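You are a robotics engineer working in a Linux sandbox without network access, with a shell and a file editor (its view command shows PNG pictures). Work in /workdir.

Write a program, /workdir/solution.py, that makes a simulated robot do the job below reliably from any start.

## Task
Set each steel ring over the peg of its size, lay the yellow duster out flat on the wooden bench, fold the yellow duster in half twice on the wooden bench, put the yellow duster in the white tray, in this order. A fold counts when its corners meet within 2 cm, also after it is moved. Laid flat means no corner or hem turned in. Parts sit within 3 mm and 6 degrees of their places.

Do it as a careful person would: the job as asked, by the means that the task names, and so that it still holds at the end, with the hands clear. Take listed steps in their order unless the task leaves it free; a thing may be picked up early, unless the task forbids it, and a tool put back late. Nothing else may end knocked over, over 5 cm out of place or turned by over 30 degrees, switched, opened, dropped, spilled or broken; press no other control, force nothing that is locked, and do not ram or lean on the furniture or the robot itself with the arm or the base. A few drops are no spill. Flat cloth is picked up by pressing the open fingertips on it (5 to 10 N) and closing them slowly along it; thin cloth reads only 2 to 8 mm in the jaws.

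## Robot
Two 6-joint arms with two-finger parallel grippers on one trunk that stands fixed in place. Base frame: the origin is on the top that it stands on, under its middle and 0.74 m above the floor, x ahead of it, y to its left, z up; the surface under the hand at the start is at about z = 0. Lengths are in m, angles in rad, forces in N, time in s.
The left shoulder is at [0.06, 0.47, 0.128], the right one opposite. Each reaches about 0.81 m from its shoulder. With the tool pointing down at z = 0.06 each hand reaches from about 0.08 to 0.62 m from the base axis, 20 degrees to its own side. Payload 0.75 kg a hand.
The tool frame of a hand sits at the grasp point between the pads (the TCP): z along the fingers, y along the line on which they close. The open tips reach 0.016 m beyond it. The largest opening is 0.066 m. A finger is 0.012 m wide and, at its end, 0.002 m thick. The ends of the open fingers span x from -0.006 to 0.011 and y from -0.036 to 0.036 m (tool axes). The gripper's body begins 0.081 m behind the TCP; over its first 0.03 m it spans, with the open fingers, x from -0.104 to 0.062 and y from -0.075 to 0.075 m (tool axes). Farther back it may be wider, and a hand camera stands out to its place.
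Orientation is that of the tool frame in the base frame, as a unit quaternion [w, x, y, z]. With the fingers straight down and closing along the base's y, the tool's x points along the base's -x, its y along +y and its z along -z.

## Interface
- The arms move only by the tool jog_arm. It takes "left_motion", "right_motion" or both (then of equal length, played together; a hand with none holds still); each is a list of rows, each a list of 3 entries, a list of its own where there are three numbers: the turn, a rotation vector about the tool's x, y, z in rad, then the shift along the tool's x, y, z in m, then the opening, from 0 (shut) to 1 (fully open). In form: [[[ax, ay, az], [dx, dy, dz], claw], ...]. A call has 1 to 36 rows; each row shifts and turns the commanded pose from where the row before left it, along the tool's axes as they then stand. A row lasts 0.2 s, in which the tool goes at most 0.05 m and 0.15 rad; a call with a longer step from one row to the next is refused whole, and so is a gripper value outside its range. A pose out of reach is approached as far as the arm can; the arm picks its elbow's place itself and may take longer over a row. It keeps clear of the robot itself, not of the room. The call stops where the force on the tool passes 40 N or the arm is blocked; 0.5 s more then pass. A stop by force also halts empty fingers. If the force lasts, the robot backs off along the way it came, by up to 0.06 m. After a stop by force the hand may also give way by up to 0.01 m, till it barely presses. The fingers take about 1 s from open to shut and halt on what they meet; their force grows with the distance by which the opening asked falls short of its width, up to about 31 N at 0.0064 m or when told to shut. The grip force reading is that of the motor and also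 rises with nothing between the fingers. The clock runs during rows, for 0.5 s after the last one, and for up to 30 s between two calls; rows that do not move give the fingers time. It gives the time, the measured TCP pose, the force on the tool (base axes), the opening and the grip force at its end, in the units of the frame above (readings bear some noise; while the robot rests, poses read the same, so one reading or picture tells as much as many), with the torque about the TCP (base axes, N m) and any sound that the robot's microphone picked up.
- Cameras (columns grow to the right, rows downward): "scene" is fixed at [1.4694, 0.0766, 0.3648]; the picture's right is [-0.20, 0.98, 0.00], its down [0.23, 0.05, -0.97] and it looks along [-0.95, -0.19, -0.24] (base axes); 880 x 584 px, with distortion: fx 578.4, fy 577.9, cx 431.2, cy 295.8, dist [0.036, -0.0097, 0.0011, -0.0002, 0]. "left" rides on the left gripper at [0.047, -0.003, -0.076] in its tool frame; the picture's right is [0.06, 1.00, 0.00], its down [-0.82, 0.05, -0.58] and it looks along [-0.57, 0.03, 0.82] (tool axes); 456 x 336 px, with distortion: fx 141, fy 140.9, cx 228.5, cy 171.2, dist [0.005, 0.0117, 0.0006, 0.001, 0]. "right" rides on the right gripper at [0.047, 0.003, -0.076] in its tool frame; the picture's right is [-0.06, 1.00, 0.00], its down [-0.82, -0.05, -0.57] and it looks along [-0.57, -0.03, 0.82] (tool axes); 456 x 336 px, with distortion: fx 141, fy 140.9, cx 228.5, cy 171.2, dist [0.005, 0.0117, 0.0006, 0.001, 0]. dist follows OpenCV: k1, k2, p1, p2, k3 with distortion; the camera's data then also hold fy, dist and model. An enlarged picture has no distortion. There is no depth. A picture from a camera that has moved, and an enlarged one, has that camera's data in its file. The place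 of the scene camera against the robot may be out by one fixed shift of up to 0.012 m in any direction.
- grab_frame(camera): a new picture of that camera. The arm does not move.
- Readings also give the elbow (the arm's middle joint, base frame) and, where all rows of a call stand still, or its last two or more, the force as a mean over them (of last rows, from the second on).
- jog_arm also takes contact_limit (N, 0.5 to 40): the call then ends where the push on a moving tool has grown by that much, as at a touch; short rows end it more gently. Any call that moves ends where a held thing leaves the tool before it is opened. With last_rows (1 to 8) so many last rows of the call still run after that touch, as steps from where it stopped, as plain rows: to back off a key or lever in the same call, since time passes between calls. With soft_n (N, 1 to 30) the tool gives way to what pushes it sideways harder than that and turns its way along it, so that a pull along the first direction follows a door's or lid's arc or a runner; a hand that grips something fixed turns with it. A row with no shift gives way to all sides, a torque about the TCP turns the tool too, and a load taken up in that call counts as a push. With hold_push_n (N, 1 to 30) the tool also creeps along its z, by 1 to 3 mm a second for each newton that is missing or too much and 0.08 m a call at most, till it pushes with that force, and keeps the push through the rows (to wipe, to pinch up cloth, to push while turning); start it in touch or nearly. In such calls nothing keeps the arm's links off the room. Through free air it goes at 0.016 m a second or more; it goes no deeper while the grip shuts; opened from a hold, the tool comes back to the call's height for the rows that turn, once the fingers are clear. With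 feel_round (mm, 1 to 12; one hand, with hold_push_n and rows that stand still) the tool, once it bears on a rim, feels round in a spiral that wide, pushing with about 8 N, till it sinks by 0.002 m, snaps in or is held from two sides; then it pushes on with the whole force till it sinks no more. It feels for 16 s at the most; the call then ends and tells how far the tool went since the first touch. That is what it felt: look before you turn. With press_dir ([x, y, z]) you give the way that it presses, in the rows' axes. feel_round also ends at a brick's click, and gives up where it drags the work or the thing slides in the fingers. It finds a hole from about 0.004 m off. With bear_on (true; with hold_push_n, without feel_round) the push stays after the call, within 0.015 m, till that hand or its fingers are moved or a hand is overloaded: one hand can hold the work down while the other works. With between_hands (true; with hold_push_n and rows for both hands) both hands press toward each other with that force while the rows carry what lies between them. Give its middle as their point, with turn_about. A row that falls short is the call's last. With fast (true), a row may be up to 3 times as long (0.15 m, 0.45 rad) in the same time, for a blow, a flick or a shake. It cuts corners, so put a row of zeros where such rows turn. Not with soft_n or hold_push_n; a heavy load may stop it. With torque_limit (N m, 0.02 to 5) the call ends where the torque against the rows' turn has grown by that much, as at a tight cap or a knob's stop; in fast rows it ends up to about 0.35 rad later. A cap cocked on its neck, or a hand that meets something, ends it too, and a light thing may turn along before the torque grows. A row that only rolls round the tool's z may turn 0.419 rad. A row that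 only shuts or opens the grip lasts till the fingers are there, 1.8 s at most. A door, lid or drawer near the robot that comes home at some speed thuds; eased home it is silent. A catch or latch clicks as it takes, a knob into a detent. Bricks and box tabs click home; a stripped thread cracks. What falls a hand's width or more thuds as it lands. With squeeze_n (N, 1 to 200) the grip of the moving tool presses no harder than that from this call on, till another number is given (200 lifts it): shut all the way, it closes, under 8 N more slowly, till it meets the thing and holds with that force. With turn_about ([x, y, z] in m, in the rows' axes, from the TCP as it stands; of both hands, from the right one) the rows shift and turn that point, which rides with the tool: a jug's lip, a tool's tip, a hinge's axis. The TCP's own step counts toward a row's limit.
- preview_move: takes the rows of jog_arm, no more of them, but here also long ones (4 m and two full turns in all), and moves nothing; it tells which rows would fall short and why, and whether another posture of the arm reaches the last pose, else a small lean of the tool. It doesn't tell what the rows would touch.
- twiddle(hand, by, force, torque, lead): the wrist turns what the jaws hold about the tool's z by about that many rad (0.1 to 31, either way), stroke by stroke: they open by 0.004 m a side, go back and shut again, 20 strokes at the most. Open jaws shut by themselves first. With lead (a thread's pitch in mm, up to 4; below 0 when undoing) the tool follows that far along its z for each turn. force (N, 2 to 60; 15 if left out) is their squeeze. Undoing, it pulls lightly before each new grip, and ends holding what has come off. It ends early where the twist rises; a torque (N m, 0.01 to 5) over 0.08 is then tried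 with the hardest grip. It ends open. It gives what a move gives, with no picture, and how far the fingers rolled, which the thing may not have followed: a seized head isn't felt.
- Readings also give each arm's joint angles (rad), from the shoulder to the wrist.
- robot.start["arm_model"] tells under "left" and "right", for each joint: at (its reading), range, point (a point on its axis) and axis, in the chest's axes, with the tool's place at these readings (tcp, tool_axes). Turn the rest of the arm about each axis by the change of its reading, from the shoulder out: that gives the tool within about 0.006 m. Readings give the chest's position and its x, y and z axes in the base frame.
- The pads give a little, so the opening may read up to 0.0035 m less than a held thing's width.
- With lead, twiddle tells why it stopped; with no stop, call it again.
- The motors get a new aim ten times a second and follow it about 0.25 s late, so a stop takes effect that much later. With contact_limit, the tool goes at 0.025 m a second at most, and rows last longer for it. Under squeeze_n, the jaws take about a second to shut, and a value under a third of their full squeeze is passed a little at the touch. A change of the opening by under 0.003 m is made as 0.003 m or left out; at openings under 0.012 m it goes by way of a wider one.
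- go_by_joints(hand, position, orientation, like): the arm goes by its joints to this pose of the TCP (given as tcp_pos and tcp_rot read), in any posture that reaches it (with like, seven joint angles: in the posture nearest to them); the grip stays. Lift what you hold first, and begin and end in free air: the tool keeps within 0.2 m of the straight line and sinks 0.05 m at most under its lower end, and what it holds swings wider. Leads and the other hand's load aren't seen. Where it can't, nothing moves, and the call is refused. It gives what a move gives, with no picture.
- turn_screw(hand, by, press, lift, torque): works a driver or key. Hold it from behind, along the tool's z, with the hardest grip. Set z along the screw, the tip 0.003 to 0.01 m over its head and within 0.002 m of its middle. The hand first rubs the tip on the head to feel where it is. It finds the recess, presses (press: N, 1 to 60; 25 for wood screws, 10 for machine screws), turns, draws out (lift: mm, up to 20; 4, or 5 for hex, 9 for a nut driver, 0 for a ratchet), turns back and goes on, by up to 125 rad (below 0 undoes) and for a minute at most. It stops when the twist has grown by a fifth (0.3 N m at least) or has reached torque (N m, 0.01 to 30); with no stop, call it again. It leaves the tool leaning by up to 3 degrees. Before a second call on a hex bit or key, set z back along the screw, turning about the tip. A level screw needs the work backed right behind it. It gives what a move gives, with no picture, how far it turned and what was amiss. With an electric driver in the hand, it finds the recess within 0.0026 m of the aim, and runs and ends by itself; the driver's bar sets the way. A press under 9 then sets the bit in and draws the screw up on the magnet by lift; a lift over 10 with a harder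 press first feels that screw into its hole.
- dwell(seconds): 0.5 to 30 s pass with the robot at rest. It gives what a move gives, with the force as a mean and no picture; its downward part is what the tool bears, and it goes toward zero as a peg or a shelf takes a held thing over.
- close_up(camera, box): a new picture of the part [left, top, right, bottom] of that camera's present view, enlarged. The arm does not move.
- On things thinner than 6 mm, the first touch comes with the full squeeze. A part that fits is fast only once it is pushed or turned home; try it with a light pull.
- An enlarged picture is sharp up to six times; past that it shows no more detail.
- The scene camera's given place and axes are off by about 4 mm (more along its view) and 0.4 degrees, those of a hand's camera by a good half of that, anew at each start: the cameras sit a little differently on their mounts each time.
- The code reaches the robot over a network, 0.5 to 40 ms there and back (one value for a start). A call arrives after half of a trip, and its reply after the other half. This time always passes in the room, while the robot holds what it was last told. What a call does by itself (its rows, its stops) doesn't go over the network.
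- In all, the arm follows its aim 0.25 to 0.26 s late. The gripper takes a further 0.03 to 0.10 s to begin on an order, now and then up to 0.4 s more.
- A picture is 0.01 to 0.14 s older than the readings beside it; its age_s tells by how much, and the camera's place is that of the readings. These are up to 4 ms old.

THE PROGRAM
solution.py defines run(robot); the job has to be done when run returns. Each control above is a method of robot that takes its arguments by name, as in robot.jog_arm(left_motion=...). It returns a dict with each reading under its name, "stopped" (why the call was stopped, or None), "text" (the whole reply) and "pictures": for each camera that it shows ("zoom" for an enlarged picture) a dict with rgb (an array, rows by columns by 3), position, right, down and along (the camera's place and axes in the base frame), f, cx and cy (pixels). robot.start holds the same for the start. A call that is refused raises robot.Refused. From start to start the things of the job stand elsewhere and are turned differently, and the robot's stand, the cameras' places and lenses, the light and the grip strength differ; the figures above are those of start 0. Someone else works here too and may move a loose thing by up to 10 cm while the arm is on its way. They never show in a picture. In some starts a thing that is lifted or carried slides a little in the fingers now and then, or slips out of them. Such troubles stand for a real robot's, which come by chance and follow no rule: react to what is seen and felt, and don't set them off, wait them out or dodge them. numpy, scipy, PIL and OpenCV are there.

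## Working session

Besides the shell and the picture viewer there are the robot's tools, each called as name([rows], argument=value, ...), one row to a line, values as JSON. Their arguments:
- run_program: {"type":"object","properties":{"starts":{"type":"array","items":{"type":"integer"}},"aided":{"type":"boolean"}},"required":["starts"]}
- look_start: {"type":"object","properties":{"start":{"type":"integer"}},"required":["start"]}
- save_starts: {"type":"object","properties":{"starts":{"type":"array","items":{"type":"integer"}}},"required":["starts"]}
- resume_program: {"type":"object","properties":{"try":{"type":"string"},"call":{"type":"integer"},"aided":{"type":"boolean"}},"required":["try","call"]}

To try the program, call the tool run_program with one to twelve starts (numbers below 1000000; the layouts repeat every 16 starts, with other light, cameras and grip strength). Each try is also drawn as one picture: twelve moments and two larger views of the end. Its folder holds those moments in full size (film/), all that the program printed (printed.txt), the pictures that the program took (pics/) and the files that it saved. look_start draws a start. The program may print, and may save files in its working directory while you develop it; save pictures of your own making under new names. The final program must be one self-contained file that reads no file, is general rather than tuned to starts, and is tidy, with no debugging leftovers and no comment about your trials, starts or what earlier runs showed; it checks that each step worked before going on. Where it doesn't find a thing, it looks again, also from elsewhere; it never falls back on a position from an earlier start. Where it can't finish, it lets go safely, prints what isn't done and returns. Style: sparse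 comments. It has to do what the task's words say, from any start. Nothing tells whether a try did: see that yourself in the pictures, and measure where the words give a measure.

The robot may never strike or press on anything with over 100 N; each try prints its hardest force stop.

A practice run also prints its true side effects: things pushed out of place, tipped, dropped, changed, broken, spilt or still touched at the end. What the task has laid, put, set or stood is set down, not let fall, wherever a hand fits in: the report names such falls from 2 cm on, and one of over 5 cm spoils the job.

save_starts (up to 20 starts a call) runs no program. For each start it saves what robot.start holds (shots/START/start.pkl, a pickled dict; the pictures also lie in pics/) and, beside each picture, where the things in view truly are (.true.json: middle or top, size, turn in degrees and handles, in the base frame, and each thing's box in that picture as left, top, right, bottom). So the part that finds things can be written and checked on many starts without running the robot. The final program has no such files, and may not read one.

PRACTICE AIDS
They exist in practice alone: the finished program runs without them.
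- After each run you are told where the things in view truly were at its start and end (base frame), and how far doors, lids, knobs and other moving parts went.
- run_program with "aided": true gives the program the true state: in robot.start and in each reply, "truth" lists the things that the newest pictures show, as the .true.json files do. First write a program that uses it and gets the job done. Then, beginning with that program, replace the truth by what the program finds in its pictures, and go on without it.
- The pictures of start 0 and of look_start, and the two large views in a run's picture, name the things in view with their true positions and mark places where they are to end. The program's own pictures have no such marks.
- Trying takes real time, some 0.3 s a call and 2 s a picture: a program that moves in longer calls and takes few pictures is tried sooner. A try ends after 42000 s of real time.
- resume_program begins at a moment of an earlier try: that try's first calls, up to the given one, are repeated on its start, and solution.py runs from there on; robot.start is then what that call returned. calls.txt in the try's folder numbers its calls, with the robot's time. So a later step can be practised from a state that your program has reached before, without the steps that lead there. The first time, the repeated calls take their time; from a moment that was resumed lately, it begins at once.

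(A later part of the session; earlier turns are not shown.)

```bash
cd /workdir; sed -n 285,455p src/cloth.py
```

```text
    def gather(self, hand, point, yaw, opening):
        """Pinches up what lies under the open fingers."""
        pose = tips_at(hand, point, yaw, give=TILT)
        self.body.alone(hand, moved(pose, 0.06 * UP), 0.1)
        self.press({hand: pose}, opening, 4, 8.0 * (point[2] < PEG_TOP))
        self.stroke({hand: [pose] * 11}, np.linspace(opening, 0.0, 11))
        self.body.shift(hand, 0.06 * UP, speed=0.08)
        dev_pinch(self.body, hand, opening, DEV['info'][hand])  # dev
        if hand.width < HOLDS:
            raise Trouble("the duster cannot be pinched there")

    def set_down(self, poses, outward, style):
        """Lowers what the hands hold to just over {hand: pose}, opens them and tips the raised edge over outward."""
        body = self.body
        lift, legs = STYLES[style]
        poses = {hand: moved(pose, (lift + self.floor[hand]) * UP - 0.55 * lift * outward[hand]) for hand, pose in poses.items()}
        self.follow([{hand: moved(pose, 0.012 * UP) for hand, pose in poses.items()}], speed=0.12)
        self.follow([{hand: moved(pose, (hand.aim - hand.now)[:3]) for hand, pose in poses.items()}], speed=0.08)
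        dev_down(body, poses)  # dev
        body.move({hand: hand.aim for hand in poses}, grip=0.014 + max(hand.width for hand in poses))
        legs = [{hand: moved(hand.aim, run * outward[hand] + rise * UP) for hand in poses} for run, rise in legs]
        body.move({hand: [leg[hand] for leg in legs] for hand in poses}, speed=0.08)

    def iron(self, hand, corner):
        """Pins the duster with one finger, skims the other out over a corner and presses its tip flat."""
        DEV['step'] = 'iron'  # dev
        steps = [(width, -0.035) for width in np.linspace(0.012, 0.055, 7)]
        for width in (0.058, 0.063):
            steps += 2 * [(width, -0.035)] + 3 * [(width, 0.06)]
        pin = np.clip(corner.flaw / 500 + 0.018, 0.068, 0.09)
        path = [over(hand, corner, level(hand.bearing(corner.tip)), pin - width / 2, lean) for width, lean in steps]
        self.bring(hand, moved(path[0], 0.04 * UP), 0.07, grip=steps[0][0])
        self.press({hand: path[0]}, steps[0][0], 1 + 2 * self.folds, 5.0)
        self.stroke({hand: path}, [width for width, lean in steps])
        log('IRON', hand.side, (corner.tip[:2] * 1000).round(), round(corner.flaw), DEV['info'][hand], hand.force, 'roll', round(hand.now[5], 3), round(path[-1][5], 3))  # dev
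        dev_tamp(self.body, hand, corner)  # dev
        self.body.shift(hand, 0.05 * UP, speed=0.1)

    def spread(self, sheet):
        left, right = self.body.hands
        folded, self.folds = self.folds, 0
        if folded:
            self.lays = 0
        pairs, free = [], [corner for corner in sheet.corners if not self.ground(corner.tip)]
        limit = 6.5 if self.held else 4.8
        for ours, theirs in permutations(free, 2):
            hem, length = unit(ours.tip - theirs.tip), norm(ours.tip - theirs.tip)
            facing = min((theirs.edges @ hem).max(), (ours.edges @ -hem).max())
            again = self.held and max(norm(ours.tip - self.held[0]), norm(theirs.tip - self.held[1])) < 0.06
            if 0.24 < length < 0.31 and hem[1] > -0.1 and facing > 0.9 and max(ours.flaw, theirs.flaw) < limit and not again:
                cost = ours.flaw + theirs.flaw + 100 * max(0.0, SIDE - 0.005 - length) + 2 * (1 - hem[1]) - 4 * (ours.tip + theirs.tip)[0]
                if (max(strain(left, ours, -hem), strain(right, theirs, hem)) < 0.6
                        and room(left.balls(over(left, ours, -hem, 0.03)), right.balls(over(right, theirs, hem, 0.03))) > 0.01):
                    pairs.append((cost, ours, theirs))
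        self.held = None
        if pairs and self.failures < 2 and not folded:
            self.lay_again(*min(pairs, key=lambda pair: pair[0])[1:], 0.055)
            return
        hung_by, self.hung_by = self.hung_by, None
        toward = level(left.bearing(sheet.middle))
        corners = [corner for corner in free if strain(left, corner, toward) < 0.5 and corner.flaw < 9]
        if not corners or folded or self.failures % 3 == 2 or self.in_tray(sheet.outline, 0.03).any():
            self.shake_out(sheet)
            return

        def cost(corner):
            reach = max(0.0, norm(corner.tip - left.shoulder) - 0.42)
            diagonal = norm(sheet.outline - corner.tip).max() > 0.36
            return corner.flaw + 30 * reach - 5 * diagonal - (15 * norm(corner.tip - sheet.middle) if hung_by is None else 70 * norm(corner.tip - hung_by))

        corner = min(corners, key=cost)
        DEV['step'] = 'first'  # dev
        aside = corner.flaw < 4 and sheet.area > 0.36 and not self.failures
        self.take({left: corner}, {left: toward}, *((0.042, 0.05) if aside else (0.036,)))
        self.trail(left)
        self.open_up()

    def lay_again(self, ours, theirs, slack):
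        left, right = self.body.hands
        hem = unit(ours.tip - theirs.tip)
        DEV['step'] = 'pair'  # dev
        seen = self.take({left: ours, right: theirs}, {left: -hem, right: hem})
        self.lay_out(norm(seen[left].tip - seen[right].tip) + slack)

    def shake_out(self, sheet):
        """Hangs the duster up by its middle, so that a corner comes to show."""
        point = sheet.deepest(self.ground)
        hand = self.body.left if norm((point - self.body.left.shoulder)[:2]) < 0.62 else self.body.right
        DEV['step'] = 'middle'  # dev
        self.gather(hand, point, hand.bearing(point), 0.055)
        if self.in_tray(sheet.outline, 0.03).any():
            self.follow([{hand: tips_at(hand, at(point, 0.33), hand.aim[3])}])
        self.trail(hand)
        self.let_go()

    def open_up(self):
        """Takes the corner that trails from the left hand, then its neighbour, and lays the duster out."""
        body, (left, right) = self.body, self.body.hands
        DEV['step'], DEV['tag'] = 'trail', 'trail'  # dev
        spot = at(left.tips, 0.0) - 0.32 * LEFT
        body.travel({right: right.pose(spot, np.pi / 2, 0.0, eye(0.33, 0.1), give=BOTH)}, grip=JAW)
        sheet = Sheet(body.picture(right, spot, 1.8), spot, 0.24)
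        dev_cloth('trail')  # dev
        corner = min(sheet.corners, key=lambda corner: corner.flaw - 70 * norm(corner.tip - left.tips), default=None)
        if corner is None or norm(corner.tip - left.tips) < 0.27 or strain(right, corner, level(0.5)) > 0.6:
            log('SHORT')  # dev
            self.let_go()
            return
        corner = self.take({right: corner}, {right: level(0.5)})[right]
        self.hung_by = None
        width = min(0.375, norm(corner.tip - left.tips) - 0.012)
        yaw = np.clip(right.aim[3], -0.3, 0.8)
        self.drape(width, min(0.26, SIDE ** 2 / (width + 0.03) - 0.011), {left: (-1.2, -1.57), right: (yaw, yaw)})
        body.move({left: left.aim}, grip=0.03)

        DEV['step'], DEV['tag'] = 'apex', 'apex'  # dev
        spot = self.spot = np.array([0.3, self.lane, 0.0])
        sheet = Sheet(self.look(spot, 0.42), spot, 0.25)
        dev_cloth('apex')  # dev
        held = at(right.tips, 0.0)
        corners = [corner for corner in sheet.corners if 0.19 < norm(corner.tip - held) < 0.3 and corner.tip[0] > NEAR + 0.09]
        corner = min(corners, key=lambda corner: corner.flaw - 30 * corner.tip[0], default=None)
        if corner is None:
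            raise Trouble("no second corner shows")
        corner = self.take({left: corner}, {left: unit(held - corner.tip)})[left]
        self.lay_out(norm(corner.tip - held) + 0.073)

    def trail(self, hand):
        """Lets the duster hang from one hand and draws it out on the bench, so that a corner trails."""
        yaw = -hand.sign * np.pi / 2
        start = hand.tips
        path = [((start[0] + 0.27) / 2, start[1], 0.2, 0.3), (0.27, -0.11 * hand.sign, 0.425, 1.0), (0.26, -0.125 * hand.sign, 0.4, 1.0),
                (0.25, 0.02 * hand.sign, 0.34, 0.7), (0.25, 0.2 * hand.sign, 0.19, 0.5), (0.25, 0.38 * hand.sign, 0.04, 0.4)]
        if hand is self.body.right:
            path = path[:3] + [(0.25, 0.0, 0.2, 0.5), (0.25, -0.1, 0.04, 0.3)]
        self.follow([{hand: tips_at(hand, point[:3], yaw, point[3])} for point in path], speed=0.2)
        self.hung_by = at(hand.tips, 0.0)
        self.spot = self.hung_by - 0.13 * hand.sign * LEFT

    def drape(self, width, length, yaws):
        """Hangs the duster between the hands and draws it down on the bench toward the robot."""
        def both(x, z, share, tilt):
            return {hand: tips_at(hand, (x, self.lane + hand.sign * width / 2, z + sags[hand] * (1 - share) * x / start),
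                                  np.interp(share, (0, 1), yaws[hand]), tilt * abs(np.sin(yaws[hand][0]))) for hand in yaws}

        knee = NEAR + length - 0.07
        start, sags = knee + 0.24, dict.fromkeys(yaws, 0.0)
        middle = np.mean([hand.tips[0] for hand in yaws])
        self.follow([both((middle + 0.35) / 2, 0.16, 0, 0.3), both(knee + 0.05, length + 0.06, 0, 0.7),
                     both(start, length + 0.05, 0, 0.9)], hold=1)
        dev_hang(self.body)  # dev
        sags = self.sags()
        self.follow([both(start - 0.01, length + 0.013, 0, 0.9), both(knee + 0.06, length - 0.018, 0, 0.75), both(knee, length - 0.047, 0.15, 0.65),
                     both((knee + NEAR) / 2 + 0.01, length / 2 - 0.005, 0.55, 0.4), both(NEAR + 0.025, 0.035, 1, 0.1)], speed=0.15)

    def lay_out(self, hem):
        """Lays the duster out from two corners with at most that much hem between them."""
        left, right = self.body.hands
        inset = sum(self.depth.values()) / np.sqrt(2)
        width = min(SIDE - 0.002, hem) - inset
        self.drape(width, SIDE - 0.007, {left: (-1.15, -2.3), right: (1.15, 2.3)})
        corners = {hand: Corner((NEAR, self.lane + hand.sign * (width + inset) / 2), [AHEAD, -hand.sign * LEFT]) for hand in (left, right)}
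        self.set_down({hand: tips_at(hand, corner.tip + self.depth[hand] * corner.inward, across(hand, corner, -hand.sign * LEFT))
                       for hand, corner in corners.items()},
                      {hand: -corner.inward for hand, corner in corners.items()}, "topple")
        self.spot = np.array([NEAR + SIDE / 2, self.lane, 0.0])
        self.lays, self.smoothed, self.held = self.lays + 1, False, (corners[left].tip, corners[right].tip)
        for hand, sheet, corner in self.inspect(corners)[::-1]:
            dev_cloth('laid')  # dev
            self.iron(hand, corner)
```

```bash
cd /workdir; cat src/rings.py
```

```text
GRASP = np.array([0.0, 0.0, 0.010])
RED = -0.22
TURNED = 2.45
SEARCH = (("right", (0.53, -0.26), 1.3), ("right", (0.3, -0.15), 0.3), ("right", (0.57, -0.17), None),
          ("right", (0.4, -0.03), None), ("left", (0.52, -0.1), -1.4), ("left", (0.3, 0.0), -0.6),
          ("left", (0.62, 0.04), None), ("right", (0.69, -0.13), TURNED), ("right", (0.71, -0.25), TURNED),
          ("right", (0.68, -0.03), TURNED), ("right", (0.2, -0.1), None), ("right", (0.55, -0.42), -0.9),
          ("left", (0.4, 0.22), None))


class Held:
    """A ring in the jaws: its middle in tool axes, and the tool's tilt that makes it level."""

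    def __init__(self, hand, ring):
        pose = hand.now
        rot = axes_of(pose)
        axis = ring.axis @ rot
        self.bore = ring.bore
        self.middle = (ring.middle - pose[:3]) @ rot
        self.tilt = np.arctan2(-axis[0], -axis[2])


class Rings:
    """Finds the rings and sets each over its peg."""

    def __init__(self, body):
        self.body = body
        self.survey = Survey(body.hands)
        self.stand = None
        self.loose = {}
        self.seated = set()
        self.axes = dict.fromkeys(BORES, UP)
        self.unseen = dict.fromkeys(BORES, 0)
        self.tried = {bore: [] for bore in BORES}

    def missing(self):
        return [bore for bore in BORES if bore not in self.seated]

    def run(self):
        for count in range(32):
            if not self.missing():
                return
            if DEV['t'] > DEV.get('simlimit', 1e9): return  # dev
            try:
                if self.stand is None or not self.loose:
                    self.search(*((1, 0.012) if count else (6, 0.05)))
                self.fetch(min(self.loose, key=self.effort))
            except Trouble as trouble:
                pass  # PRINT
                log('TROUBLE', trouble)  # dev

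    def effort(self, bore):
        return norm(self.loose[bore].place[:3] - self.body.right.shoulder) + 0.1 * len(self.tried[bore])

    @contextmanager
    def watching(self, hand, point, distance, yaw=None):
        """Holds the camera over a point. Turned round, the hand sees a far one from above, between its fingers."""
        body, bearing = self.body, hand.bearing(point)
        if yaw != TURNED:
            body.alone(hand, hand.pose(point, yaw, spot=eye(distance, 0.24 - distance / 4)), 0.8 * distance - 0.05, grip=JAW, hold=1)
            yield
            return
        way = [hand.pose(at(hand.shoulder + 0.46 * level(bearing), 0.2), bearing + swing) for swing in (0.0, TURNED)]
        point = at(hand.shoulder + limited(at(point - hand.shoulder, 0.0), 0.715), point[2])
        pose = hand.pose(point, bearing + TURNED, spot=eye(0.25, 0.9), spare=0.02, give=BOTH)
        body.alone(hand, way[0], 0.2, grip=JAW)
        body.move({hand: [way[1], pose]}, hold=2)
        try:
            yield
        finally:
            body.move({hand: way[::-1]})

    def search(self, least, slack):
        """Looks over the bench until the stand and a ring are known."""
        looks = list(SEARCH)
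        for count, (side, place, yaw) in enumerate(looks):
            if count >= least + len(looks) - len(SEARCH) and self.stand and self.loose:
                return
            hand, centre = getattr(self.body, side), at(place, 0.0)
            with suppress(Trouble):
                with self.watching(hand, centre, 0.35, yaw):
                    DEV['tag'] = 'survey'  # dev
                    view = self.body.picture(hand, centre, 1.4)
                    for top in self.spots(view, centre, 0.3, 0.34 if least > 1 else 0.24)[:8]:
                        DEV['tag'] = 'spot'  # dev
                        close = self.body.picture(hand, top, min(6.0, 24 * norm(top - view.pos)))
                        self.note(close, fit_ring(close, top, 0.005 if least > 1 else 0.009, self.missing()), slack)
                self.survey.solve()
                view.locate()
                pegs = self.see_stand(view, centre, slack)
                self.survey.solve()
                if pegs and self.stand is None and len(looks) < len(SEARCH) + 3:
                    looks.insert(count + 1, ("right", np.mean(pegs, 0), 1.3))
            dev_marks(self)  # dev
        if self.stand is None or not self.loose:
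            raise Trouble("the stand or the rings are not to be seen")

    def spots(self, view, centre, half, least=0.3):
        """Tops of what may be rings, apart from those that are done."""
        tops = []
        for top in spot_rings(view, centre, half, least):
            raised = view.ground(view.project(top), SEAT + THICK)
            pegs = [bore for bore in BORES if self.stand and norm(raised - peg_top(self.stand.place, bore)) < 0.016]
            if not self.seated.intersection(pegs) and view.clear(top + 0.011 * ROUND).all():
                tops.append(raised if pegs else top)
        return tops

    def see_stand(self, view, centre, slack):
        """Keeps a sighting of the row of pegs if it is plain which is which; gives the tops that showed."""
        fits = {bore: fit_peg(view, top, bore, 0.004) for bore, top in spot_pegs(view, centre, 0.3).items()}
        tops = {bore: top for bore, (top, score) in fits.items() if score > 0.5}
        log('   pegs', {b: round(float(s), 2) for b, (t, s) in fits.items()})  # dev
        if len(tops) >= 4:
            first, last = max(tops), min(tops)
            yaw = heading(tops[last] - tops[first])
            place = np.r_[tops[first] - PEG_PLACE[first] * level(yaw), yaw]
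            off = np.inf if self.stand is None else norm((place - self.stand.place)[:2])
            whole = len(tops) >= 5 and (first, last) == (BORES[0], BORES[-1])
            if whole and off > 1.5 * slack:
                self.stand = Mark(place, PEG_TOP, 0.0003)
            if whole or off < min(0.025, 1.5 * slack):
                for bore, top in tops.items():
                    self.survey.add(view, self.stand, top, PEG_PLACE[bore])
        return list(tops.values())

    def note(self, view, ring, slack):
        """Keeps a sighting of a ring; False if it is a poor one or the ring is on its peg."""
        log('   ring', ring.bore, ring.top, round(np.degrees(ring.tilt)), round(ring.score, 2))  # dev
        if ring.score < 0.62 or view.clear(ring.top + ROUND * OUTER[ring.bore] / 2).mean() < 0.9:
            return False
        if self.stand and self.sits(view, ring):
            self.seated.add(ring.bore)
            self.loose.pop(ring.bore, None)
            return False
        mark = self.loose.get(ring.bore)
        if mark is None or norm(mark.place[:3] - ring.top) > slack:
            rivals = [bore for bore, other in self.loose.items() if norm(other.place[:3] - ring.top) < 0.025]
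            if (mark or rivals) and norm(ring.top - view.pos) > 0.42:
                return False
            self.loose = {bore: other for bore, other in self.loose.items() if bore not in rivals}
            mark = self.loose[ring.bore] = Mark(np.r_[ring.top, 0.0], THICK + BOARD / 2 if ring.top[2] < 0.036 else ring.top[2], 0.006)
        self.survey.add(view, mark, ring.top, ranged=True)
        self.axes[ring.bore] = ring.axis
        return True

    def sits(self, view, ring, peg=None, leeway=0.004):
        peg = peg_top(self.stand.place, ring.bore) if peg is None else peg
        off = norm((view.ground(view.project(ring.top), SEAT + THICK) - peg)[:2])
        return off < leeway and ring.tilt < 0.15 and ring.top[2] < SEAT + THICK + 0.011

    def fetch(self, bore):
        body, top = self.body, self.loose[bore].place[:3]

        def lean(hand):
            try:
                return hand.pose(top, spot=GRASP, spare=0.003)[4]
            except Trouble:
                return np.pi

        hand = body.right if lean(body.right) <= max(0.7, lean(body.left)) else body.left
        view, ring = self.inspect(hand, bore)
        held = self.grasp(hand, view, ring)
        try:
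            if hand is body.right and self.seat(hand, held):
                return
        except Trouble:
            self.stage(hand, held)
            raise
        self.stage(hand, held)

    def inspect(self, hand, bore):
        """A last close look at a ring, which follows it if it has been moved."""
        mark = self.loose.pop(bore)
        top = mark.place[:3]
        for _ in range(3):
            lean = self.axes[bore] @ level(hand.bearing(top))
            averted = lean > (0.15 if self.tried[bore] else 0.3)
            turned = norm((top - hand.shoulder)[:2]) > (0.64 if lean < 0.5 else 0.4) and averted != self.unseen[bore] % 2
            with self.watching(hand, top, 0.17, TURNED if turned else None):
                DEV['tag'] = f'ring{bore}'  # dev
                view = self.body.picture(hand, top, 5.0 if turned else 3.0)
                ring = fit_ring(view, top, 0.009, self.missing())
                rest = THICK + self.ground_under(view, ring, ring.top[2])
                if ring.tilt < 0.1 and ring.top[2] > rest + 0.011 and abs((ring.top - self.stand.place[:3]) @ level(self.stand.place[3] + np.pi / 2)) > 0.05:
                    # A level ring beside the stand cannot float: it is a larger one, lower down.
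                    top = view.ground(view.project(ring.top), rest)
                    ring = fit_ring(view, top, 0.005, self.missing())
                found = ring.score > 0.62 and abs(ring.top[2] - top[2]) < 0.012
                wide = None if found else self.body.picture(hand, top, 1.2)
            if found:
                if ring.bore == bore:
                    self.loose[bore] = mark
                if not self.note(view, ring, 0.007):
                    raise Trouble("that ring needs no moving")
                mark = self.loose.pop(ring.bore)
                self.survey.solve()
                rest = THICK + self.ground_under(view, ring, mark.place[2])
                rests = ring.tilt < 0.1 and abs(mark.place[2] - rest) < 0.011
                if rests:
                    mark.height, mark.leeway = rest, 0.0005
                    self.survey.solve()
                view.locate()
                return view, Ring(mark.place[:3], ring.lean * (not rests), ring.bore, ring.score)
            spots = [spot for spot in self.spots(wide, top, 0.15)
                     if all(norm(spot - other.place[:3]) > 0.025 for other in self.loose.values())]
            if not spots:
                break
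            top = min(spots, key=lambda spot: norm(spot - top))
        self.unseen[bore] += 1
        raise Trouble(f"the {bore} mm ring is not where it was")

    @staticmethod
    def ground_under(view, ring, z):
        """Height of what a level ring lies on, told by the colour round it."""
        around = ring.top - THICK * UP + ROUND * (OUTER[ring.bore] / 2 + 0.008)
        red = (yellowness(view.sample(view.logs, view.project(around))) < RED).mean()
        return BOARD * (red > 0.55 or (red > 0.15 and z > THICK + BOARD / 2))

    def clutter(self, view, centre, half, boards):
        """Places round a point, and which of them something stands on."""
        places, logs, valid = view.plan(centre, half)
        hue = yellowness(logs)
        taken = valid & ((hue > 0.35) | (boards & (hue < RED)))
        for bore, mark in self.loose.items():
            taken |= norm((places - mark.place[:3])[..., :2]) < OUTER[bore] / 2 + 0.003
        if self.stand and centre[2] < SEAT:
            along = (places - self.stand.place[:3]) @ turn(self.stand.place[3] * UP)
            taken |= (abs(along[..., 0] - 0.12) < 0.162) & (abs(along[..., 1]) < 0.035 - 0.05 * along[..., 0])
        return places, taken

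    def grasp(self, hand, view, ring):
        body = self.body
        radius = OUTER[ring.bore] / 2
        opening = min(JAW, 2 * radius + 0.02)
        places, taken = self.clutter(view, at(ring.middle, max(0.0, ring.middle[2] - THICK / 2)), 0.06, ring.middle[2] < 0.013)
        wanted = body.right.pose(peg_top(self.stand.place, ring.bore) + 0.03 * UP, spot=GRASP)[4]
        choices = []
        for swing in np.radians(np.arange(-90, 91, 10)):
            yaw = hand.bearing(ring.middle) + swing
            ahead, aside = ring.axis @ level(yaw), ring.axis @ level(yaw + np.pi / 2)
            tilt = np.clip(wanted - np.arcsin(ahead), -0.45, 0.6)
            try:
                pose = hand.pose(ring.middle + (0.002 + 0.003 * ring.tilt) * UP, yaw, tilt, GRASP, 0.006)
            except Trouble:
                continue
            local = abs((places - ring.middle) @ turn(yaw * UP))
            fingers = (local[..., 0] < 0.011) & (local[..., 1] > radius) & (local[..., 1] < opening / 2 + 0.007)
            cost = 6 * taken[fingers].mean() + 0.25 * swing ** 2 + 3 * abs(aside) + 3 * abs(pose[4] - tilt)
            cost += sum(np.cos(yaw - tried) ** 6 for tried in self.tried[ring.bore][-3:])
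            choices.append((cost + 20 * max(0.0, abs(pose[4]) - 0.85), pose))
        if not choices:
            raise Trouble(f"the {ring.bore} mm ring is out of reach")
        pose = min(choices, key=lambda choice: choice[0])[1]
        dev_grasp(hand, ring, pose)  # dev
        body.ease({hand: moved(pose, (0.016 + radius * np.sin(ring.tilt) / 2) * UP)}, 0.0025, grip=opening)
        for push in range(3):
            if hand.now[2] < pose[2] + 0.002 or (push and hand.force[2] > 9):
                break
            body.shift(hand, (pose[2] - hand.now[2]) * UP, speed=0.06)
        if hand.now[2] < pose[2] + 0.006 + 0.008 * ring.tilt:
            body.move({hand: hand.aim}, grip=0.0)
            if -0.004 < hand.width - 2 * radius < 0.0013:
                held = Held(hand, ring)
                body.rise(hand, hand.now[2] + 0.02)
                return held
            body.move({hand: hand.aim}, grip=opening)
        body.rise(hand, pose[2] + 0.035)
        self.tried[ring.bore].append(pose[3])
        self.loose[ring.bore] = Mark(np.r_[ring.top, 0.0], ring.top[2], 0.006)
        raise Trouble(f"the {ring.bore} mm ring was not gripped well")

    @staticmethod
    def check_grip(hand, held):
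        if hand.width < OUTER[held.bore] - 0.008:
            raise Trouble(f"the {held.bore} mm ring slipped out")

    def stage(self, hand, held):
        """Sets a held ring down on free bench, where the right hand can take it squarely."""
        body, centre = self.body, np.array([0.26, -0.04, 0.0])
        if hand.width < 0.015:
            return
        tilt = np.clip(held.tilt, -0.4, 0.85)
        body.alone(hand, hand.pose(at(centre, 0.05) + 0.07 * level(hand.bearing(centre)), tilt=tilt, spot=held.middle), 0.1)
        self.check_grip(hand, held)
        DEV['tag'] = 'stage'  # dev
        view = body.picture(hand, centre, 1.0)
        places, taken = self.clutter(view, centre, 0.12, True)
        for top in spot_rings(view, centre, 0.14):
            taken |= norm(places - top) < 0.03
        room = np.minimum(cv2.distanceTransform((~taken).astype(np.uint8), cv2.DIST_L2, 5) * GRID, 0.06)
        spot = places[np.unravel_index((room - 0.3 * norm(places - centre)).argmax(), room.shape)]
        lowest = THICK / 2 + OUTER[held.bore] / 2 * abs(np.sin(tilt - held.tilt))
        pose = hand.pose(at(spot, lowest + 0.008), tilt=tilt, spot=held.middle, spare=0.003)
        body.move({hand: moved(pose, 0.05 * UP)})
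        body.ease({hand: pose}, 0.006)
        body.shift(hand, -0.007 * UP)
        body.move({hand: hand.aim}, grip=OUTER[held.bore] + 0.016)
        body.rise(hand, hand.now[2] + 0.03)
        self.loose[held.bore] = Mark(np.r_[at(spot, THICK), 0.0], THICK, 0.006)

    def sight(self, hand, held, least):
        """Measures the peg and the held ring in one picture."""
        top = peg_top(self.stand.place, held.bore)
        self.body.travel({hand: hand.pose(top, tilt=held.tilt, spot=eye(0.14, -0.02))}, 0.1, hold=1)
        self.check_grip(hand, held)
        rot = axes_of(hand.now)
        guess = hand.now[:3] + rot @ held.middle + THICK / 2 * UP
        DEV['tag'] = f'peg{held.bore}'  # dev
        view = self.body.picture(hand, 0.35 * top + 0.65 * guess, 2.2)
        peg, score = fit_peg(view, top, held.bore, 0.008)
        log('   peg', (peg - top) * 1000, round(score, 2))  # dev
        if score < 0.45:
            self.stand, stand = None, self.stand
            self.see_stand(self.body.picture(hand, top, 1.0), top, 0.0)
            raise Trouble(f"the {held.bore} mm peg is not where it was")
        if norm(peg - top) > 0.004:
            self.stand = Mark(self.stand.place + np.r_[peg - top, 0.0], PEG_TOP, 0.0003)
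        self.survey.add(view, self.stand, peg, PEG_PLACE[held.bore])
        self.survey.solve()
        pixel = view.project(peg)
        view.locate()
        ring = fit_ring(view, guess, 0.009, [held.bore], 0.004, known=True)
        peg = view.ground(pixel, PEG_TOP)
        dev_held(hand, held, ring, peg)  # dev
        if ring.score < least:
            raise Trouble(f"the {held.bore} mm ring is not to be seen in the jaws")
        return peg, Held(hand, ring)

    def seat(self, hand, held):
        """Brings a held ring down over its peg. False if it has to be gripped anew."""
        body, drift = self.body, np.zeros(3)
        for attempt, dither in enumerate((-0.0007, -0.0017, 0.0005)):
            top = peg_top(self.stand.place, held.bore)
            if not -0.3 < held.tilt < 0.6 or hand.pose(top + 0.025 * UP, None, held.tilt, held.middle, 0.003)[4] > held.tilt + 0.05:
                return False
            peg, seen = self.sight(hand, held, 0.53 if attempt else 0.3)
            held.middle = seen.middle
            held.tilt += (seen.tilt - held.tilt) * (1.0 if abs(seen.tilt - held.tilt) > 0.05 else 0.7)
            over = peg + (THICK / 2 + 0.004) * UP + dither * level(hand.bearing(peg))
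            goal = hand.pose(over - drift, None, held.tilt, held.middle, 0.003)
            if goal[4] > held.tilt + 0.05 or held.tilt > 0.7:
                return False
            body.ease({hand: goal}, 0.0009)
            self.check_grip(hand, held)
            dev_over(self, hand, held, peg)  # dev
            width = hand.width
            for step in (0.008, 0.006, 0.005, 0.004, 0.004):
                body.shift(hand, -step * UP)
                sunk, astray = goal[2] - hand.now[2], at(hand.now - goal, 0.0)
                log('   sunk', (hand.now - goal) * 1000)  # dev
                if sunk < 0.005 and norm(astray - drift) > 0.003:
                    drift = 0.6 * astray
                    break
                if sunk > 0.0155 or hand.force[2] > 11:
                    break
            if sunk > (0.0132 if hand.width > width - 0.0015 else 0.015):
                body.move({hand: hand.aim}, grip=OUTER[held.bore] + 0.012)
                self.confirm(hand, held.bore, peg)
                return True
            body.rise(hand, goal[2] + 0.012)
        return False

    def confirm(self, hand, bore, peg):
        top = at(peg, SEAT + THICK)
        self.body.move({hand: [moved(hand.aim, 0.045 * UP), hand.pose(top, tilt=0.2, spot=eye(0.16, 0.25))]}, hold=1)
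        DEV['tag'] = f'placed{bore}'  # dev
        view = self.body.picture(hand, top, 3.0)
        ring = fit_ring(view, top, 0.012, [bore], known=True)
        dev_placed(view, ring, peg)  # dev
        if ring.score > 0.35 and self.sits(view, ring, peg):
            self.seated.add(bore)
        else:
            self.loose[bore] = Mark(np.r_[ring.top, 0.0], ring.top[2], 0.006)
```

```bash
cd /workdir; cat src/sheet.py; cat src/main.py; cat exp/m1.py
```

```text
SIDE = 0.289
TRAY = 0.11
RIM = 0.022
BLUR = 1.3
INSET = 0.02


def angle_between(a, b):
    """The turn about z that takes a to b, from 0 to a full turn."""
    return np.arctan2(np.cross(a, b)[..., 2], (a * b).sum(-1)) % (2 * np.pi)


def swept(outline):
    return np.cross(outline, np.roll(outline, -1, 0))[:, 2].sum() / 2


def colours(view, centre, half):
    """Places round a point with their yellowness, warmth and light as against the bench's wood."""
    places, logs, valid = view.plan(centre, half)
    hue, red = yellowness(logs), logs[..., 0] - logs[..., 1]
    wood = valid & (red > 0.08) & (abs(hue) < 0.22)
    measures = np.stack([hue, logs[..., 0] - logs[..., 2], logs.mean(2)])
    usual = np.median(measures[:, wood], 1) if wood.sum() > 200 else np.array([0.0, 0.6, 4.8])
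    shown = view.inside(view.project(places))
    yellow = shown & (hue - usual[0] > 0.18) & (red > -0.08) & (logs.max(2) > np.where(valid, 3.9, 4.5))
    plain = shown & (measures[1] - usual[1] > -0.15) & (measures[2] - usual[2] > -0.35)
    return (places, valid | yellow | plain, yellow, *(measures - usual[:, None, None]))


class Corner:
    """A place on the duster's outline: its tip, the two edges that leave it, and how unlike a bare corner it is."""

    def __init__(self, tip, edges, flaw=0.0):
        self.tip, self.edges, self.flaw = at(tip, 0.0), np.array(edges), flaw
        self.inward = unit(self.edges.sum(0))

    def beside(self, way, distance):
        """The place that far along the edge which runs most nearly that way."""
        along = self.edges[(self.edges @ way).argmax()]
        inward = unit(self.inward - along * (self.inward @ along))
        return Corner(self.tip + along * distance, [inward, inward], self.flaw) if distance else self


class Sheet:
    """The duster as one picture shows it from above."""

    def __init__(self, view, centre, half, z=0.002):
        self.view, self.z = view, z
        self.places, valid, yellow, hue, warmth, light = colours(view, at(centre, z), half)
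        self.cloth = cv2.morphologyEx(yellow.astype(np.uint8), cv2.MORPH_OPEN, np.ones((3, 3)))
        contours = cv2.findContours(self.cloth, cv2.RETR_EXTERNAL, cv2.CHAIN_APPROX_NONE)[0]
        contour = max(contours, key=cv2.contourArea, default=None)
        if contour is None or cv2.contourArea(contour) * GRID ** 2 < 0.0008:
            raise Trouble("the duster is not to be seen")
        points = gaussian_filter1d(self.places[contour[::-1, 0, 1], contour[::-1, 0, 0]] * [1, 1, 0], 1, axis=0, mode="wrap")
        points = np.r_[points, points[:1]]
        run = np.r_[0, np.cumsum(norm(np.diff(points, axis=0)))]
        outline = np.stack([np.interp(np.arange(0, run[-1], 0.001), run, column) for column in points.T], 1)
        outline = outline[::int(np.sign(swept(outline)))]
        inward = np.cross(UP, unit(np.roll(outline, -4, 0) - np.roll(outline, 4, 0)))
        self.outline = outline + inward * (BLUR * view.pixel(centre) - GRID / 2)
        self.area = swept(self.outline) / SIDE ** 2
        self.middle = (outline.min(0) + outline.max(0)) / 2
        self.hidden = cv2.dilate(np.pad(~valid[1:-1, 1:-1], 1, constant_values=True).astype(np.uint8), np.ones((7, 7)))
        self.whole = self.value(self.hidden, self.outline).mean() < 0.02
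        self.foreign = valid & ((hue < -0.3) | (warmth < -0.33)) & ~yellow
        smooth = cv2.GaussianBlur(light, (0, 0), 1.0)
        self.rough = np.hypot(*np.gradient(smooth)) * cv2.erode(self.cloth, np.ones((7, 7)))
        fine, coarse = (angle_between(*(np.roll(self.outline, way * span, 0) - self.outline for way in (-1, 1))) for span in (20, 40))
        sharp = -1.5 * fine - coarse
        found = (sharp == maximum_filter(sharp, 51, mode="wrap")) & ((fine < 2.25) | (coarse < 2.35))
        self.corners = [self.corner(index) for index in np.flatnonzero(found & (self.value(self.hidden, self.outline) == 0))]

    def value(self, image, points):
        cells = np.clip(np.round((points - self.places[0, 0]) / GRID).astype(int), 0, len(image) - 1)
        return image[cells[..., 0], cells[..., 1]]

    def corner(self, index):
        tip = self.outline[index]
        sides = [self.outline[(index + way * np.arange(6, 36)) % len(self.outline)] for way in (1, -1)]
        edges = np.array([unit(side[-10:].mean(0) - side[:10].mean(0)) for side in sides])
        crook = max(np.ptp(np.cross(side, edge)[:, 2]) for side, edge in zip(sides, edges))
        meeting = np.linalg.lstsq(np.cross(UP, edges)[:, :2], [np.cross(UP, edge) @ side.mean(0) for side, edge in zip(sides, edges)], rcond=0.1)[0]
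        blunt = norm(meeting - tip[:2])
        corner = Corner(meeting if blunt < 0.005 else tip, edges)
        inside = tip + np.mgrid[0.004:0.03:0.002, 0.004:0.03:0.002].T @ edges
        outside = tip - 0.011 * corner.inward + np.r_[0.004 * ROUND, 0.009 * ROUND]
        corner.parts = np.array([abs(angle_between(*edges) - np.pi / 2) / 0.3, crook / 0.004, min(2.0, max(0.0, blunt - 0.003) / 0.004),
                                 min(3.0, np.percentile(self.value(self.rough, inside), 95) / 0.03),
                                 4 * min(1.0, 4 * self.value(self.foreign, outside).mean()), 6 * self.value(self.cloth, outside).mean()])
        corner.flaw = corner.parts.sum()
        return corner

    def deepest(self, ground):
        """The place farthest inside the outline, on ground as low as can be."""
        depths = cv2.distanceTransform(self.cloth, cv2.DIST_L2, 5) * GRID
        place = self.places.reshape(-1, 3)[(depths / (1 + 400 * ground(self.places))).argmax()]
        return at(place, ground(place))

    def near(self, point, reach):
        """The best corner within reach of the point, if there is one."""
        close = [corner for corner in self.corners if norm(corner.tip - point) < reach]
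        return min(close, key=lambda corner: corner.flaw + 4 * norm(corner.tip - point) / reach, default=None)

    def foremost(self, guess):
        """The place on the outline that stands for a corner which is turned in, if there is one."""
        close = self.outline[(norm(self.outline - guess.tip) < 0.06) & (self.value(self.hidden, self.outline) == 0)]
        if len(close) and guess.flaw > 8:
            return Corner(close[((close - guess.tip) @ guess.inward + 0.3 * norm(close - guess.tip)).argmin()], guess.edges, 9.0)

    def beside(self, corner, way, distance):
        """The place on the outline that far from a corner, along the edge which runs most nearly that way."""
        place = corner.beside(way, distance)
        along = np.cross(UP, place.inward)
        depths, runs = (self.outline - place.tip) @ place.inward, (self.outline - place.tip) @ along
        near = (abs(runs) < distance - 0.012) & (abs(depths) < 0.02) & (self.value(self.hidden, self.outline) == 0)
        close = near & (abs(runs) < 0.008)
        if close.sum() < 8:
            return place
        inward = unit(place.inward - np.clip(np.polyfit(runs[near], depths[near], 1)[0], -0.15, 0.15) * along)
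        return Corner(place.tip + depths[close].min() * place.inward, [inward, inward], corner.flaw)

    def square(self, guess):
        """The place near a guess where two straight edges would meet; its flaw is how many millimetres the tip falls short."""
        tip, shown = guess.tip, self.outline[self.value(self.hidden, self.outline) == 0]
        for band in (0.03, 0.015, 0.008):
            for along, aside in (guess.edges, guess.edges[::-1]):
                runs, depths = (shown - tip) @ along, (shown - tip) @ aside
                near = (abs(runs - 0.05) < 0.025) & (abs(depths) < band)
                if near.sum() < 15:
                    return None
                tip = tip + np.median(depths[near]) * aside
        return Corner(tip, guess.edges, 1000 * min((shown[norm(shown - tip) < 0.06] - tip) @ guess.inward, default=0.06))

    def stagger(self, corner):
        """How far the layers' edges lie apart along either side of a corner, by steps in the outline and by edges inside it."""
        shown, spans = self.outline[self.value(self.hidden, self.outline) == 0], []
        rough, steps = cv2.dilate(self.rough, np.ones((3, 3))), np.arange(0.0, 0.075, GRID)
        for along, aside in (corner.edges, corner.edges[::-1]):
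            runs, depths = (shown - corner.tip) @ along, (shown - corner.tip) @ aside
            rim = depths[(runs > 0.008) & (runs < 0.055) & (depths < np.maximum(runs, 0.03))]
            lines = self.value(rough, corner.tip + steps[:, None, None] * aside + steps[10:27, None] * along)
            inner = max(steps[np.percentile(lines, 30, axis=1) > 0.045] - 0.004, default=0.0)
            spans.append(max(inner, rim.max(initial=0.0)) - rim.min(initial=0.0))
        return np.array(spans)

    def squared(self):
        return [self.square(corner) or corner for corner in self.frame()]

    def hem(self, side):
        """How far the outline lies inside one of the four sides, from near one end of it to near the other."""
        first, second = np.roll(self.squared(), -side)[:2]
        along = unit(second.tip - first.tip)
        runs, depths = (self.outline - first.tip) @ along, (self.outline - first.tip) @ np.cross(UP, along)
        return np.array([min(depths[abs(runs - run) < 0.004], default=0.0) for run in np.linspace(0.03, norm(second.tip - first.tip) - 0.03, 21)])

    def frame(self):
        """The corners of the rectangle round it: near right, far right, far left, near left."""
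        box = np.c_[cv2.boxPoints(cv2.minAreaRect(self.outline[:, :2].astype(np.float32))), np.zeros(4)]
        box = box[np.argsort([heading(point - box.mean(0)) for point in box])]
        return [Corner(box[i], unit(box[[i - 3, i - 1]] - box[i]), 99.0) for i in range(4)]


def halving(sheet, corners, side, depth=INSET):
    """The place that far inside the middle of the right, far, left or near side."""
    first, second = corners[side].tip, corners[side - 3].tip
    return (first + second) / 2 + (depth + sheet.hem(side)[10]) * np.cross(UP, unit(second - first))


def sides(corners):
    """Lengths of the right, far, left and near side."""
    tips = np.array([corner.tip for corner in corners])
    return norm(np.roll(tips, -1, 0) - tips)


def find_tray(view, centre, half):
    """[x, y, z, yaw] of the white square with the tray's size that stands out best from the wood."""
    places, valid, yellow, hue, warmth, light = colours(view, at(centre, RIM), half)
    white = (valid & (warmth < -0.28) & (light > -0.15))[::3, ::3].astype(np.float32)
    wood = (valid & ~yellow & (warmth > -0.2))[::3, ::3].astype(np.float32)
    offsets = np.mgrid[-42:43, -42:43].transpose(1, 2, 0) * 3 * GRID
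    trials = []
    for yaw in np.radians(np.arange(-45, 45, 5)):
        out = abs(offsets @ turn(yaw * UP)[:2, :2]).max(-1) - TRAY
        inner, outer = (out < 0) & (out > -0.03), (out > 0.003) & (out < 0.018)
        score = sum(cv2.filter2D(image, -1, (mask / mask.sum()).astype(np.float32), borderType=cv2.BORDER_CONSTANT)
                    for image, mask in ((white - wood, inner), (0.5 * wood - white, outer)))
        trials.append((score.max(), yaw, places[::3, ::3].reshape(-1, 3)[score.argmax()]))
    score, yaw, place = max(trials, key=lambda trial: trial[0])
    log('   tray', round(float(score), 2), place, round(np.degrees(yaw)))  # dev
    return np.r_[at(place, 0.0), yaw] if score > 0.75 else None


def find_edge(view, centre, half):
    """The y at which the bench's wood gives way to the floor on the left."""
    places, valid, yellow, hue, warmth, light = colours(view, centre, half)
    rows = abs(places[:, 0, 0] - centre[0]) < 0.04
    profile = np.ma.median(np.ma.masked_array(warmth, ~valid | yellow)[rows], axis=0).filled(np.nan)
    for index in range(16, len(profile) - 24):
        wood, floor = np.median(profile[index - 16:index - 2]), profile[index + 3:index + 24].max()
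        if wood > -0.15 and wood - floor > 0.2:
            near = np.clip((profile[index - 4:index + 12] - floor) / (wood - floor), 0, 1)
            return places[0, index - 4, 1] + (near.sum() - 0.5) * GRID


def run(robot):
    body = Body(robot)
    rings = Rings(body)
    rings.run()
    undone = [f"the {bore} mm ring is not on its peg" for bore in rings.missing()]
    duster = rings.stand and Duster(body, rings.survey, rings.stand.place)
    if duster:
        duster.run()
    if not (duster and duster.done):
        undone.append("the duster does not lie folded in the tray")
    for hand in body.hands:
        with suppress(Trouble):
            body.travel({hand: hand.rest})
    print("Not done: " + "; ".join(undone) if undone else "The job is done.")

ORDER = [192, 193, 194, 195, 196, 197, 198, 199, 200, 201, 202, 203]
ROLLS = {'A': (-1.2, -0.85, -0.55, -0.3, -0.05, 0.35, 0.62), 'B': (-1.35, -1.1, -0.85, -0.6, -0.4, -0.05, 0.35)}
def variant():
    i = ORDER.index(START) if START in ORDER else 0
    V.update(aside=(0.042, 0.052, 0.062)[i % 3], lag='AB'[i % 2], slack=1, leeway=0.03)
    V['rolls'] = ROLLS[V['lag']]
    log('V', V)
def run(robot):
    body = Body(robot); DEV['truth'] = robot.start.get('truth'); DEV['limit'] = 92 * 60
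    rings = Rings(body); variant()
    try:
        DEV['simlimit'] = 450
        try: rings.run()
        except Exception: log(traceback.format_exc()); print(traceback.format_exc()[-150:])
        DEV['simlimit'] = 1e9
        log('SEATED', rings.seated, DEV['t'], 'OFF', None if dev_peg(30) is None or rings.stand is None else rings.stand.place[:3] - dev_peg(30))
        duster = Duster(body, rings.survey, rings.stand.place if rings.stand else np.array([0.41, -0.3]))
        duster.run(); log('DONE', duster.done, DEV['t'])
    except SystemExit: pass
    except Exception: log(traceback.format_exc()); print(traceback.format_exc()[-150:])
```

```bash
cd /workdir; sed -n 335,385p runs/032_start203/log.txt | cut -c1-260; ls runs/032_start203
```

```text
   survey misses [0.5207 2.5762] 59
MARKS stand [ 0.4113 -0.2969  0.043  -0.0017] {12: [-8.0, -107.0, 4.0]}
   errors left [-15.5   4.    0.8  66.2  -6.9  37.6  -0.8  -2.6  -2.1  -1.4  -1.6   0.8  -0.6  -0.2   0.9]
   errors right [ 10.   -2.6  -1.3 -24.2  -1.3  -5.    0.8   2.6  -3.7   0.7  -1.6  -0.7  -1.8   2.2   0.7]
  [643s t=169.2 #165] R [0.51, -0.375, 0.2, 0.209, -0.0, 0.0] e [3.0, -1.2, -8.6][0, -20, -12] F [11.1, 2.6, 2.9] w 66.0
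  [664s t=175.7 #166] R [0.766, -0.401, 0.165, 2.659, -0.709, -0.587] e [-2.4, 0.0, -4.3][17, 15, 29] F [-15.1, 0.1, -2.2] w 66.0
  pic 54 right ring12
  pic 55 right ring12
  [687s t=182.2 #169] R [0.51, -0.375, 0.2, 0.209, -0.0, 0.0] e [1.0, -3.3, -6.2][7, -18, -12] F [2.3, 0.0, -0.6] w 66.0
  [692s t=183.5 #170] R [0.492, -0.312, 0.2, 0.35, -0.0, 0.0] e [0.8, -1.9, -7.4][2, -19, -12] F [11.0, 1.9, 2.4] w 66.0
  [714s t=189.9 #171] R [0.767, -0.291, 0.17, 2.8, -0.832, -0.689] e [-23.0, -0.5, -3.8][25, 81, 92] F [-13.3, -1.5, -0.5] w 66.0 right hand out of reach, approached as far as the arm can: row 29 (row 29: joint 6 at its end (1 is at the shoulder); short by 0.0
  pic 56 right ring12
  [734s t=196.5 #173] R [0.492, -0.312, 0.2, 0.35, -0.0, 0.0] e [-14.2, 10.1, 16.1][-46, -100, -7] F [2.3, 0.0, -0.2] w 66.0
   ring 12 [ 0.7322 -0.22    0.0148] 1 0.85
   survey misses [0.5185 2.5772] 60
   survey misses [0.5147 2.5755] 60
GRASP right 12 [ 0.7321 -0.2197  0.007 ] tilt 0 swing 0 tool 34 err [0.1 2.3 0. ] 0
  [746s t=200.1 #174] R [0.727, -0.218, 0.04, 0.362, 0.612, 0.005] e [-22.1, -9.6, 5.9][-54, -84, -1] F [2.1, 0.3, 2.1] w 51.8
  [749s t=201.2 #175] R [0.743, -0.214, 0.027, 0.413, 0.684, 0.001] e [-27.6, -2.8, 1.4][-42, -93, 0] F [-6.6, -1.3, 1.4] w 51.8
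   ease [-11.3753   4.9957  -4.5299  13.9274  -8.9322   0.9006]
  [755s t=203.2 #176] R [0.75, -0.225, 0.048, 0.396, 0.712, -0.01] e [-23.1, -9.0, 2.0][-55, -83, -4] F [1.4, 0.7, 2.3] w 51.8
  [759s t=204.4 #177] R [0.743, -0.215, 0.031, 0.413, 0.683, 0.004] e [-25.3, -9.1, -1.0][-48, -87, 2] F [-8.5, -3.3, 0.9] w 51.8
   ease [-9.2652 -2.4793 -2.9766  8.512  -4.5888  5.9396]
  [764s t=206.3 #178] R [0.747, -0.22, 0.05, 0.401, 0.707, -0.012] e [-21.3, -10.2, 2.5][-52, -83, -4] F [2.2, 0.1, 2.4] w 51.8
  [767s t=207.5 #179] R [0.742, -0.213, 0.031, 0.411, 0.683, 0.003] e [-23.4, -9.2, 1.9][-58, -82, 1] F [2.9, 1.8, 2.2] w 51.8
   ease [-7.7659 -0.8744 -0.6169 -3.6307  1.2264  4.4415]
  [771s t=208.4 #180] R [0.742, -0.213, 0.015, 0.411, 0.683, 0.003] e [-24.9, -9.5, 1.9][-51, -85, -2] F [3.7, 0.5, 4.2] w 51.8
  [777s t=209.8 #181] R [0.742, -0.213, 0.015, 0.411, 0.683, 0.003] e [-24.6, -8.7, 1.8][-49, -80, -1] F [7.8, 2.1, 5.1] w 0.0 heard: thud, thud
  [784s t=211.5 #182] R [0.742, -0.213, 0.015, 0.411, 0.683, 0.003] e [-22.9, -13.1, 2.3][-57, -79, -3] F [-1.3, -0.9, -0.1] w 52.1
  [787s t=212.7 #183] R [0.738, -0.215, 0.065, 0.412, 0.683, 0.003] e [-25.1, -9.9, -26.3][-51, -124, 3] F [0.1, 0.0, -3.8] w 52.1
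  [790s t=213.6 #184] R [0.733, -0.216, 0.094, 0.414, 0.683, 0.003] e [-21.1, -8.3, -24.8][-52, -124, 3] F [1.3, -0.5, -3.5] w 52.1
TROUBLE the 12 mm ring was not gripped well
  [795s t=215.3 #185] R [0.698, -0.233, 0.098, 0.357, 0.56, 0.0] e [-20.1, -6.0, -12.8][-45, -109, -11] F [17.6, 5.7, 0.2] w 66.0
  [797s t=216.2 #186] L [0.3, 0.33, 0.228, -0.539, 0.001, 0.006] e [-0.7, -0.5, 0.5][1, 3, 2] F [1.0, -0.6, 0.0] w 66.0 R [0.698, -0.233, 0.098, 0.357, 0.56, 0.0] e [-6.0, 1.3, -15.9][0, -37, 0] F [-13.7, -4.2, -1.1] w 66.0
  pic 57 right ring12
   ring 12 [ 0.734  -0.2235  0.0056] 46 0.84
   survey misses [0.5148 2.5842] 61
GRASP right 12 [ 0.7282 -0.2238  0.0023] tilt 46 swing -20 tool 36 err [-911.8  533.2  735.3] 0
  [805s t=218.6 #188] R [0.723, -0.222, 0.043, 0.008, 0.644, -0.001] e [-0.5, -3.6, -10.5][-3, -14, -3] F [2.9, 0.2, 3.5] w 52.1
  [808s t=219.4 #189] R [0.723, -0.22, 0.047, 0.007, 0.644, 0.003] e [-2.3, -4.5, -16.6][2, -26, -13] F [-13.4, -6.0, 0.0] w 52.1
   ease [ -1.8433  -0.8404  -6.1211   4.5412 -11.3866  -9.9609]
  [814s t=221.3 #190] R [0.727, -0.22, 0.069, -0.009, 0.67, 0.031] e [-1.9, -5.1, -26.6][6, -43, -23] F [-5.8, -3.4, -1.3] w 52.1
  [815s t=222.1 #191] R [0.724, -0.219, 0.063, -0.002, 0.673, 0.023] e [-2.2, -4.8, -32.3][10, -52, -27] F [17.0, 6.7, -1.1] w 52.1
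   ease [-0.2668  0.2378 -5.6372  4.4029 -8.9185 -3.7503]
  [818s t=223.1 #192] R [0.724, -0.219, 0.047, -0.002, 0.673, 0.023] e [-2.6, -4.7, -29.7][10, -48, -22] F [15.1, 6.0, 0.2] w 51.8
  [820s t=223.8 #193] R [0.724, -0.219, 0.044, -0.002, 0.673, 0.023] e [-2.4, -4.5, -27.1][12, -44, -21] F [14.6, 6.8, -0.3] w 51.8
  [822s t=224.6 #194] R [0.724, -0.219, 0.042, -0.002, 0.673, 0.023] e [-2.4, -4.4, -24.5][7, -39, -19] F [15.8, 6.3, 0.7] w 51.8
  [827s t=226.1 #195] R [0.724, -0.219, 0.042, -0.002, 0.673, 0.023] e [-2.7, -5.0, -24.5][5, -35, -18] F [6.6, 2.5, -1.5] w 0.0
  [830s t=227.7 #196] R [0.724, -0.219, 0.042, -0.002, 0.673, 0.023] e [-3.4, -4.4, -23.7][5, -37, -18] F [-7.1, -4.3, -0.4] w 52.6
  [833s t=228.9 #197] R [0.724, -0.219, 0.089, -0.002, 0.673, 0.023] e [-1.7, -2.4, -16.9][1, -27, -12] F [-11.8, -6.5, 0.5] w 52.6
TROUBLE the 12 mm ring was not gripped well
calls.txt
film
film.png
log.pkl
log.txt
moves.pkl
pics
printed.txt
solution.py
```

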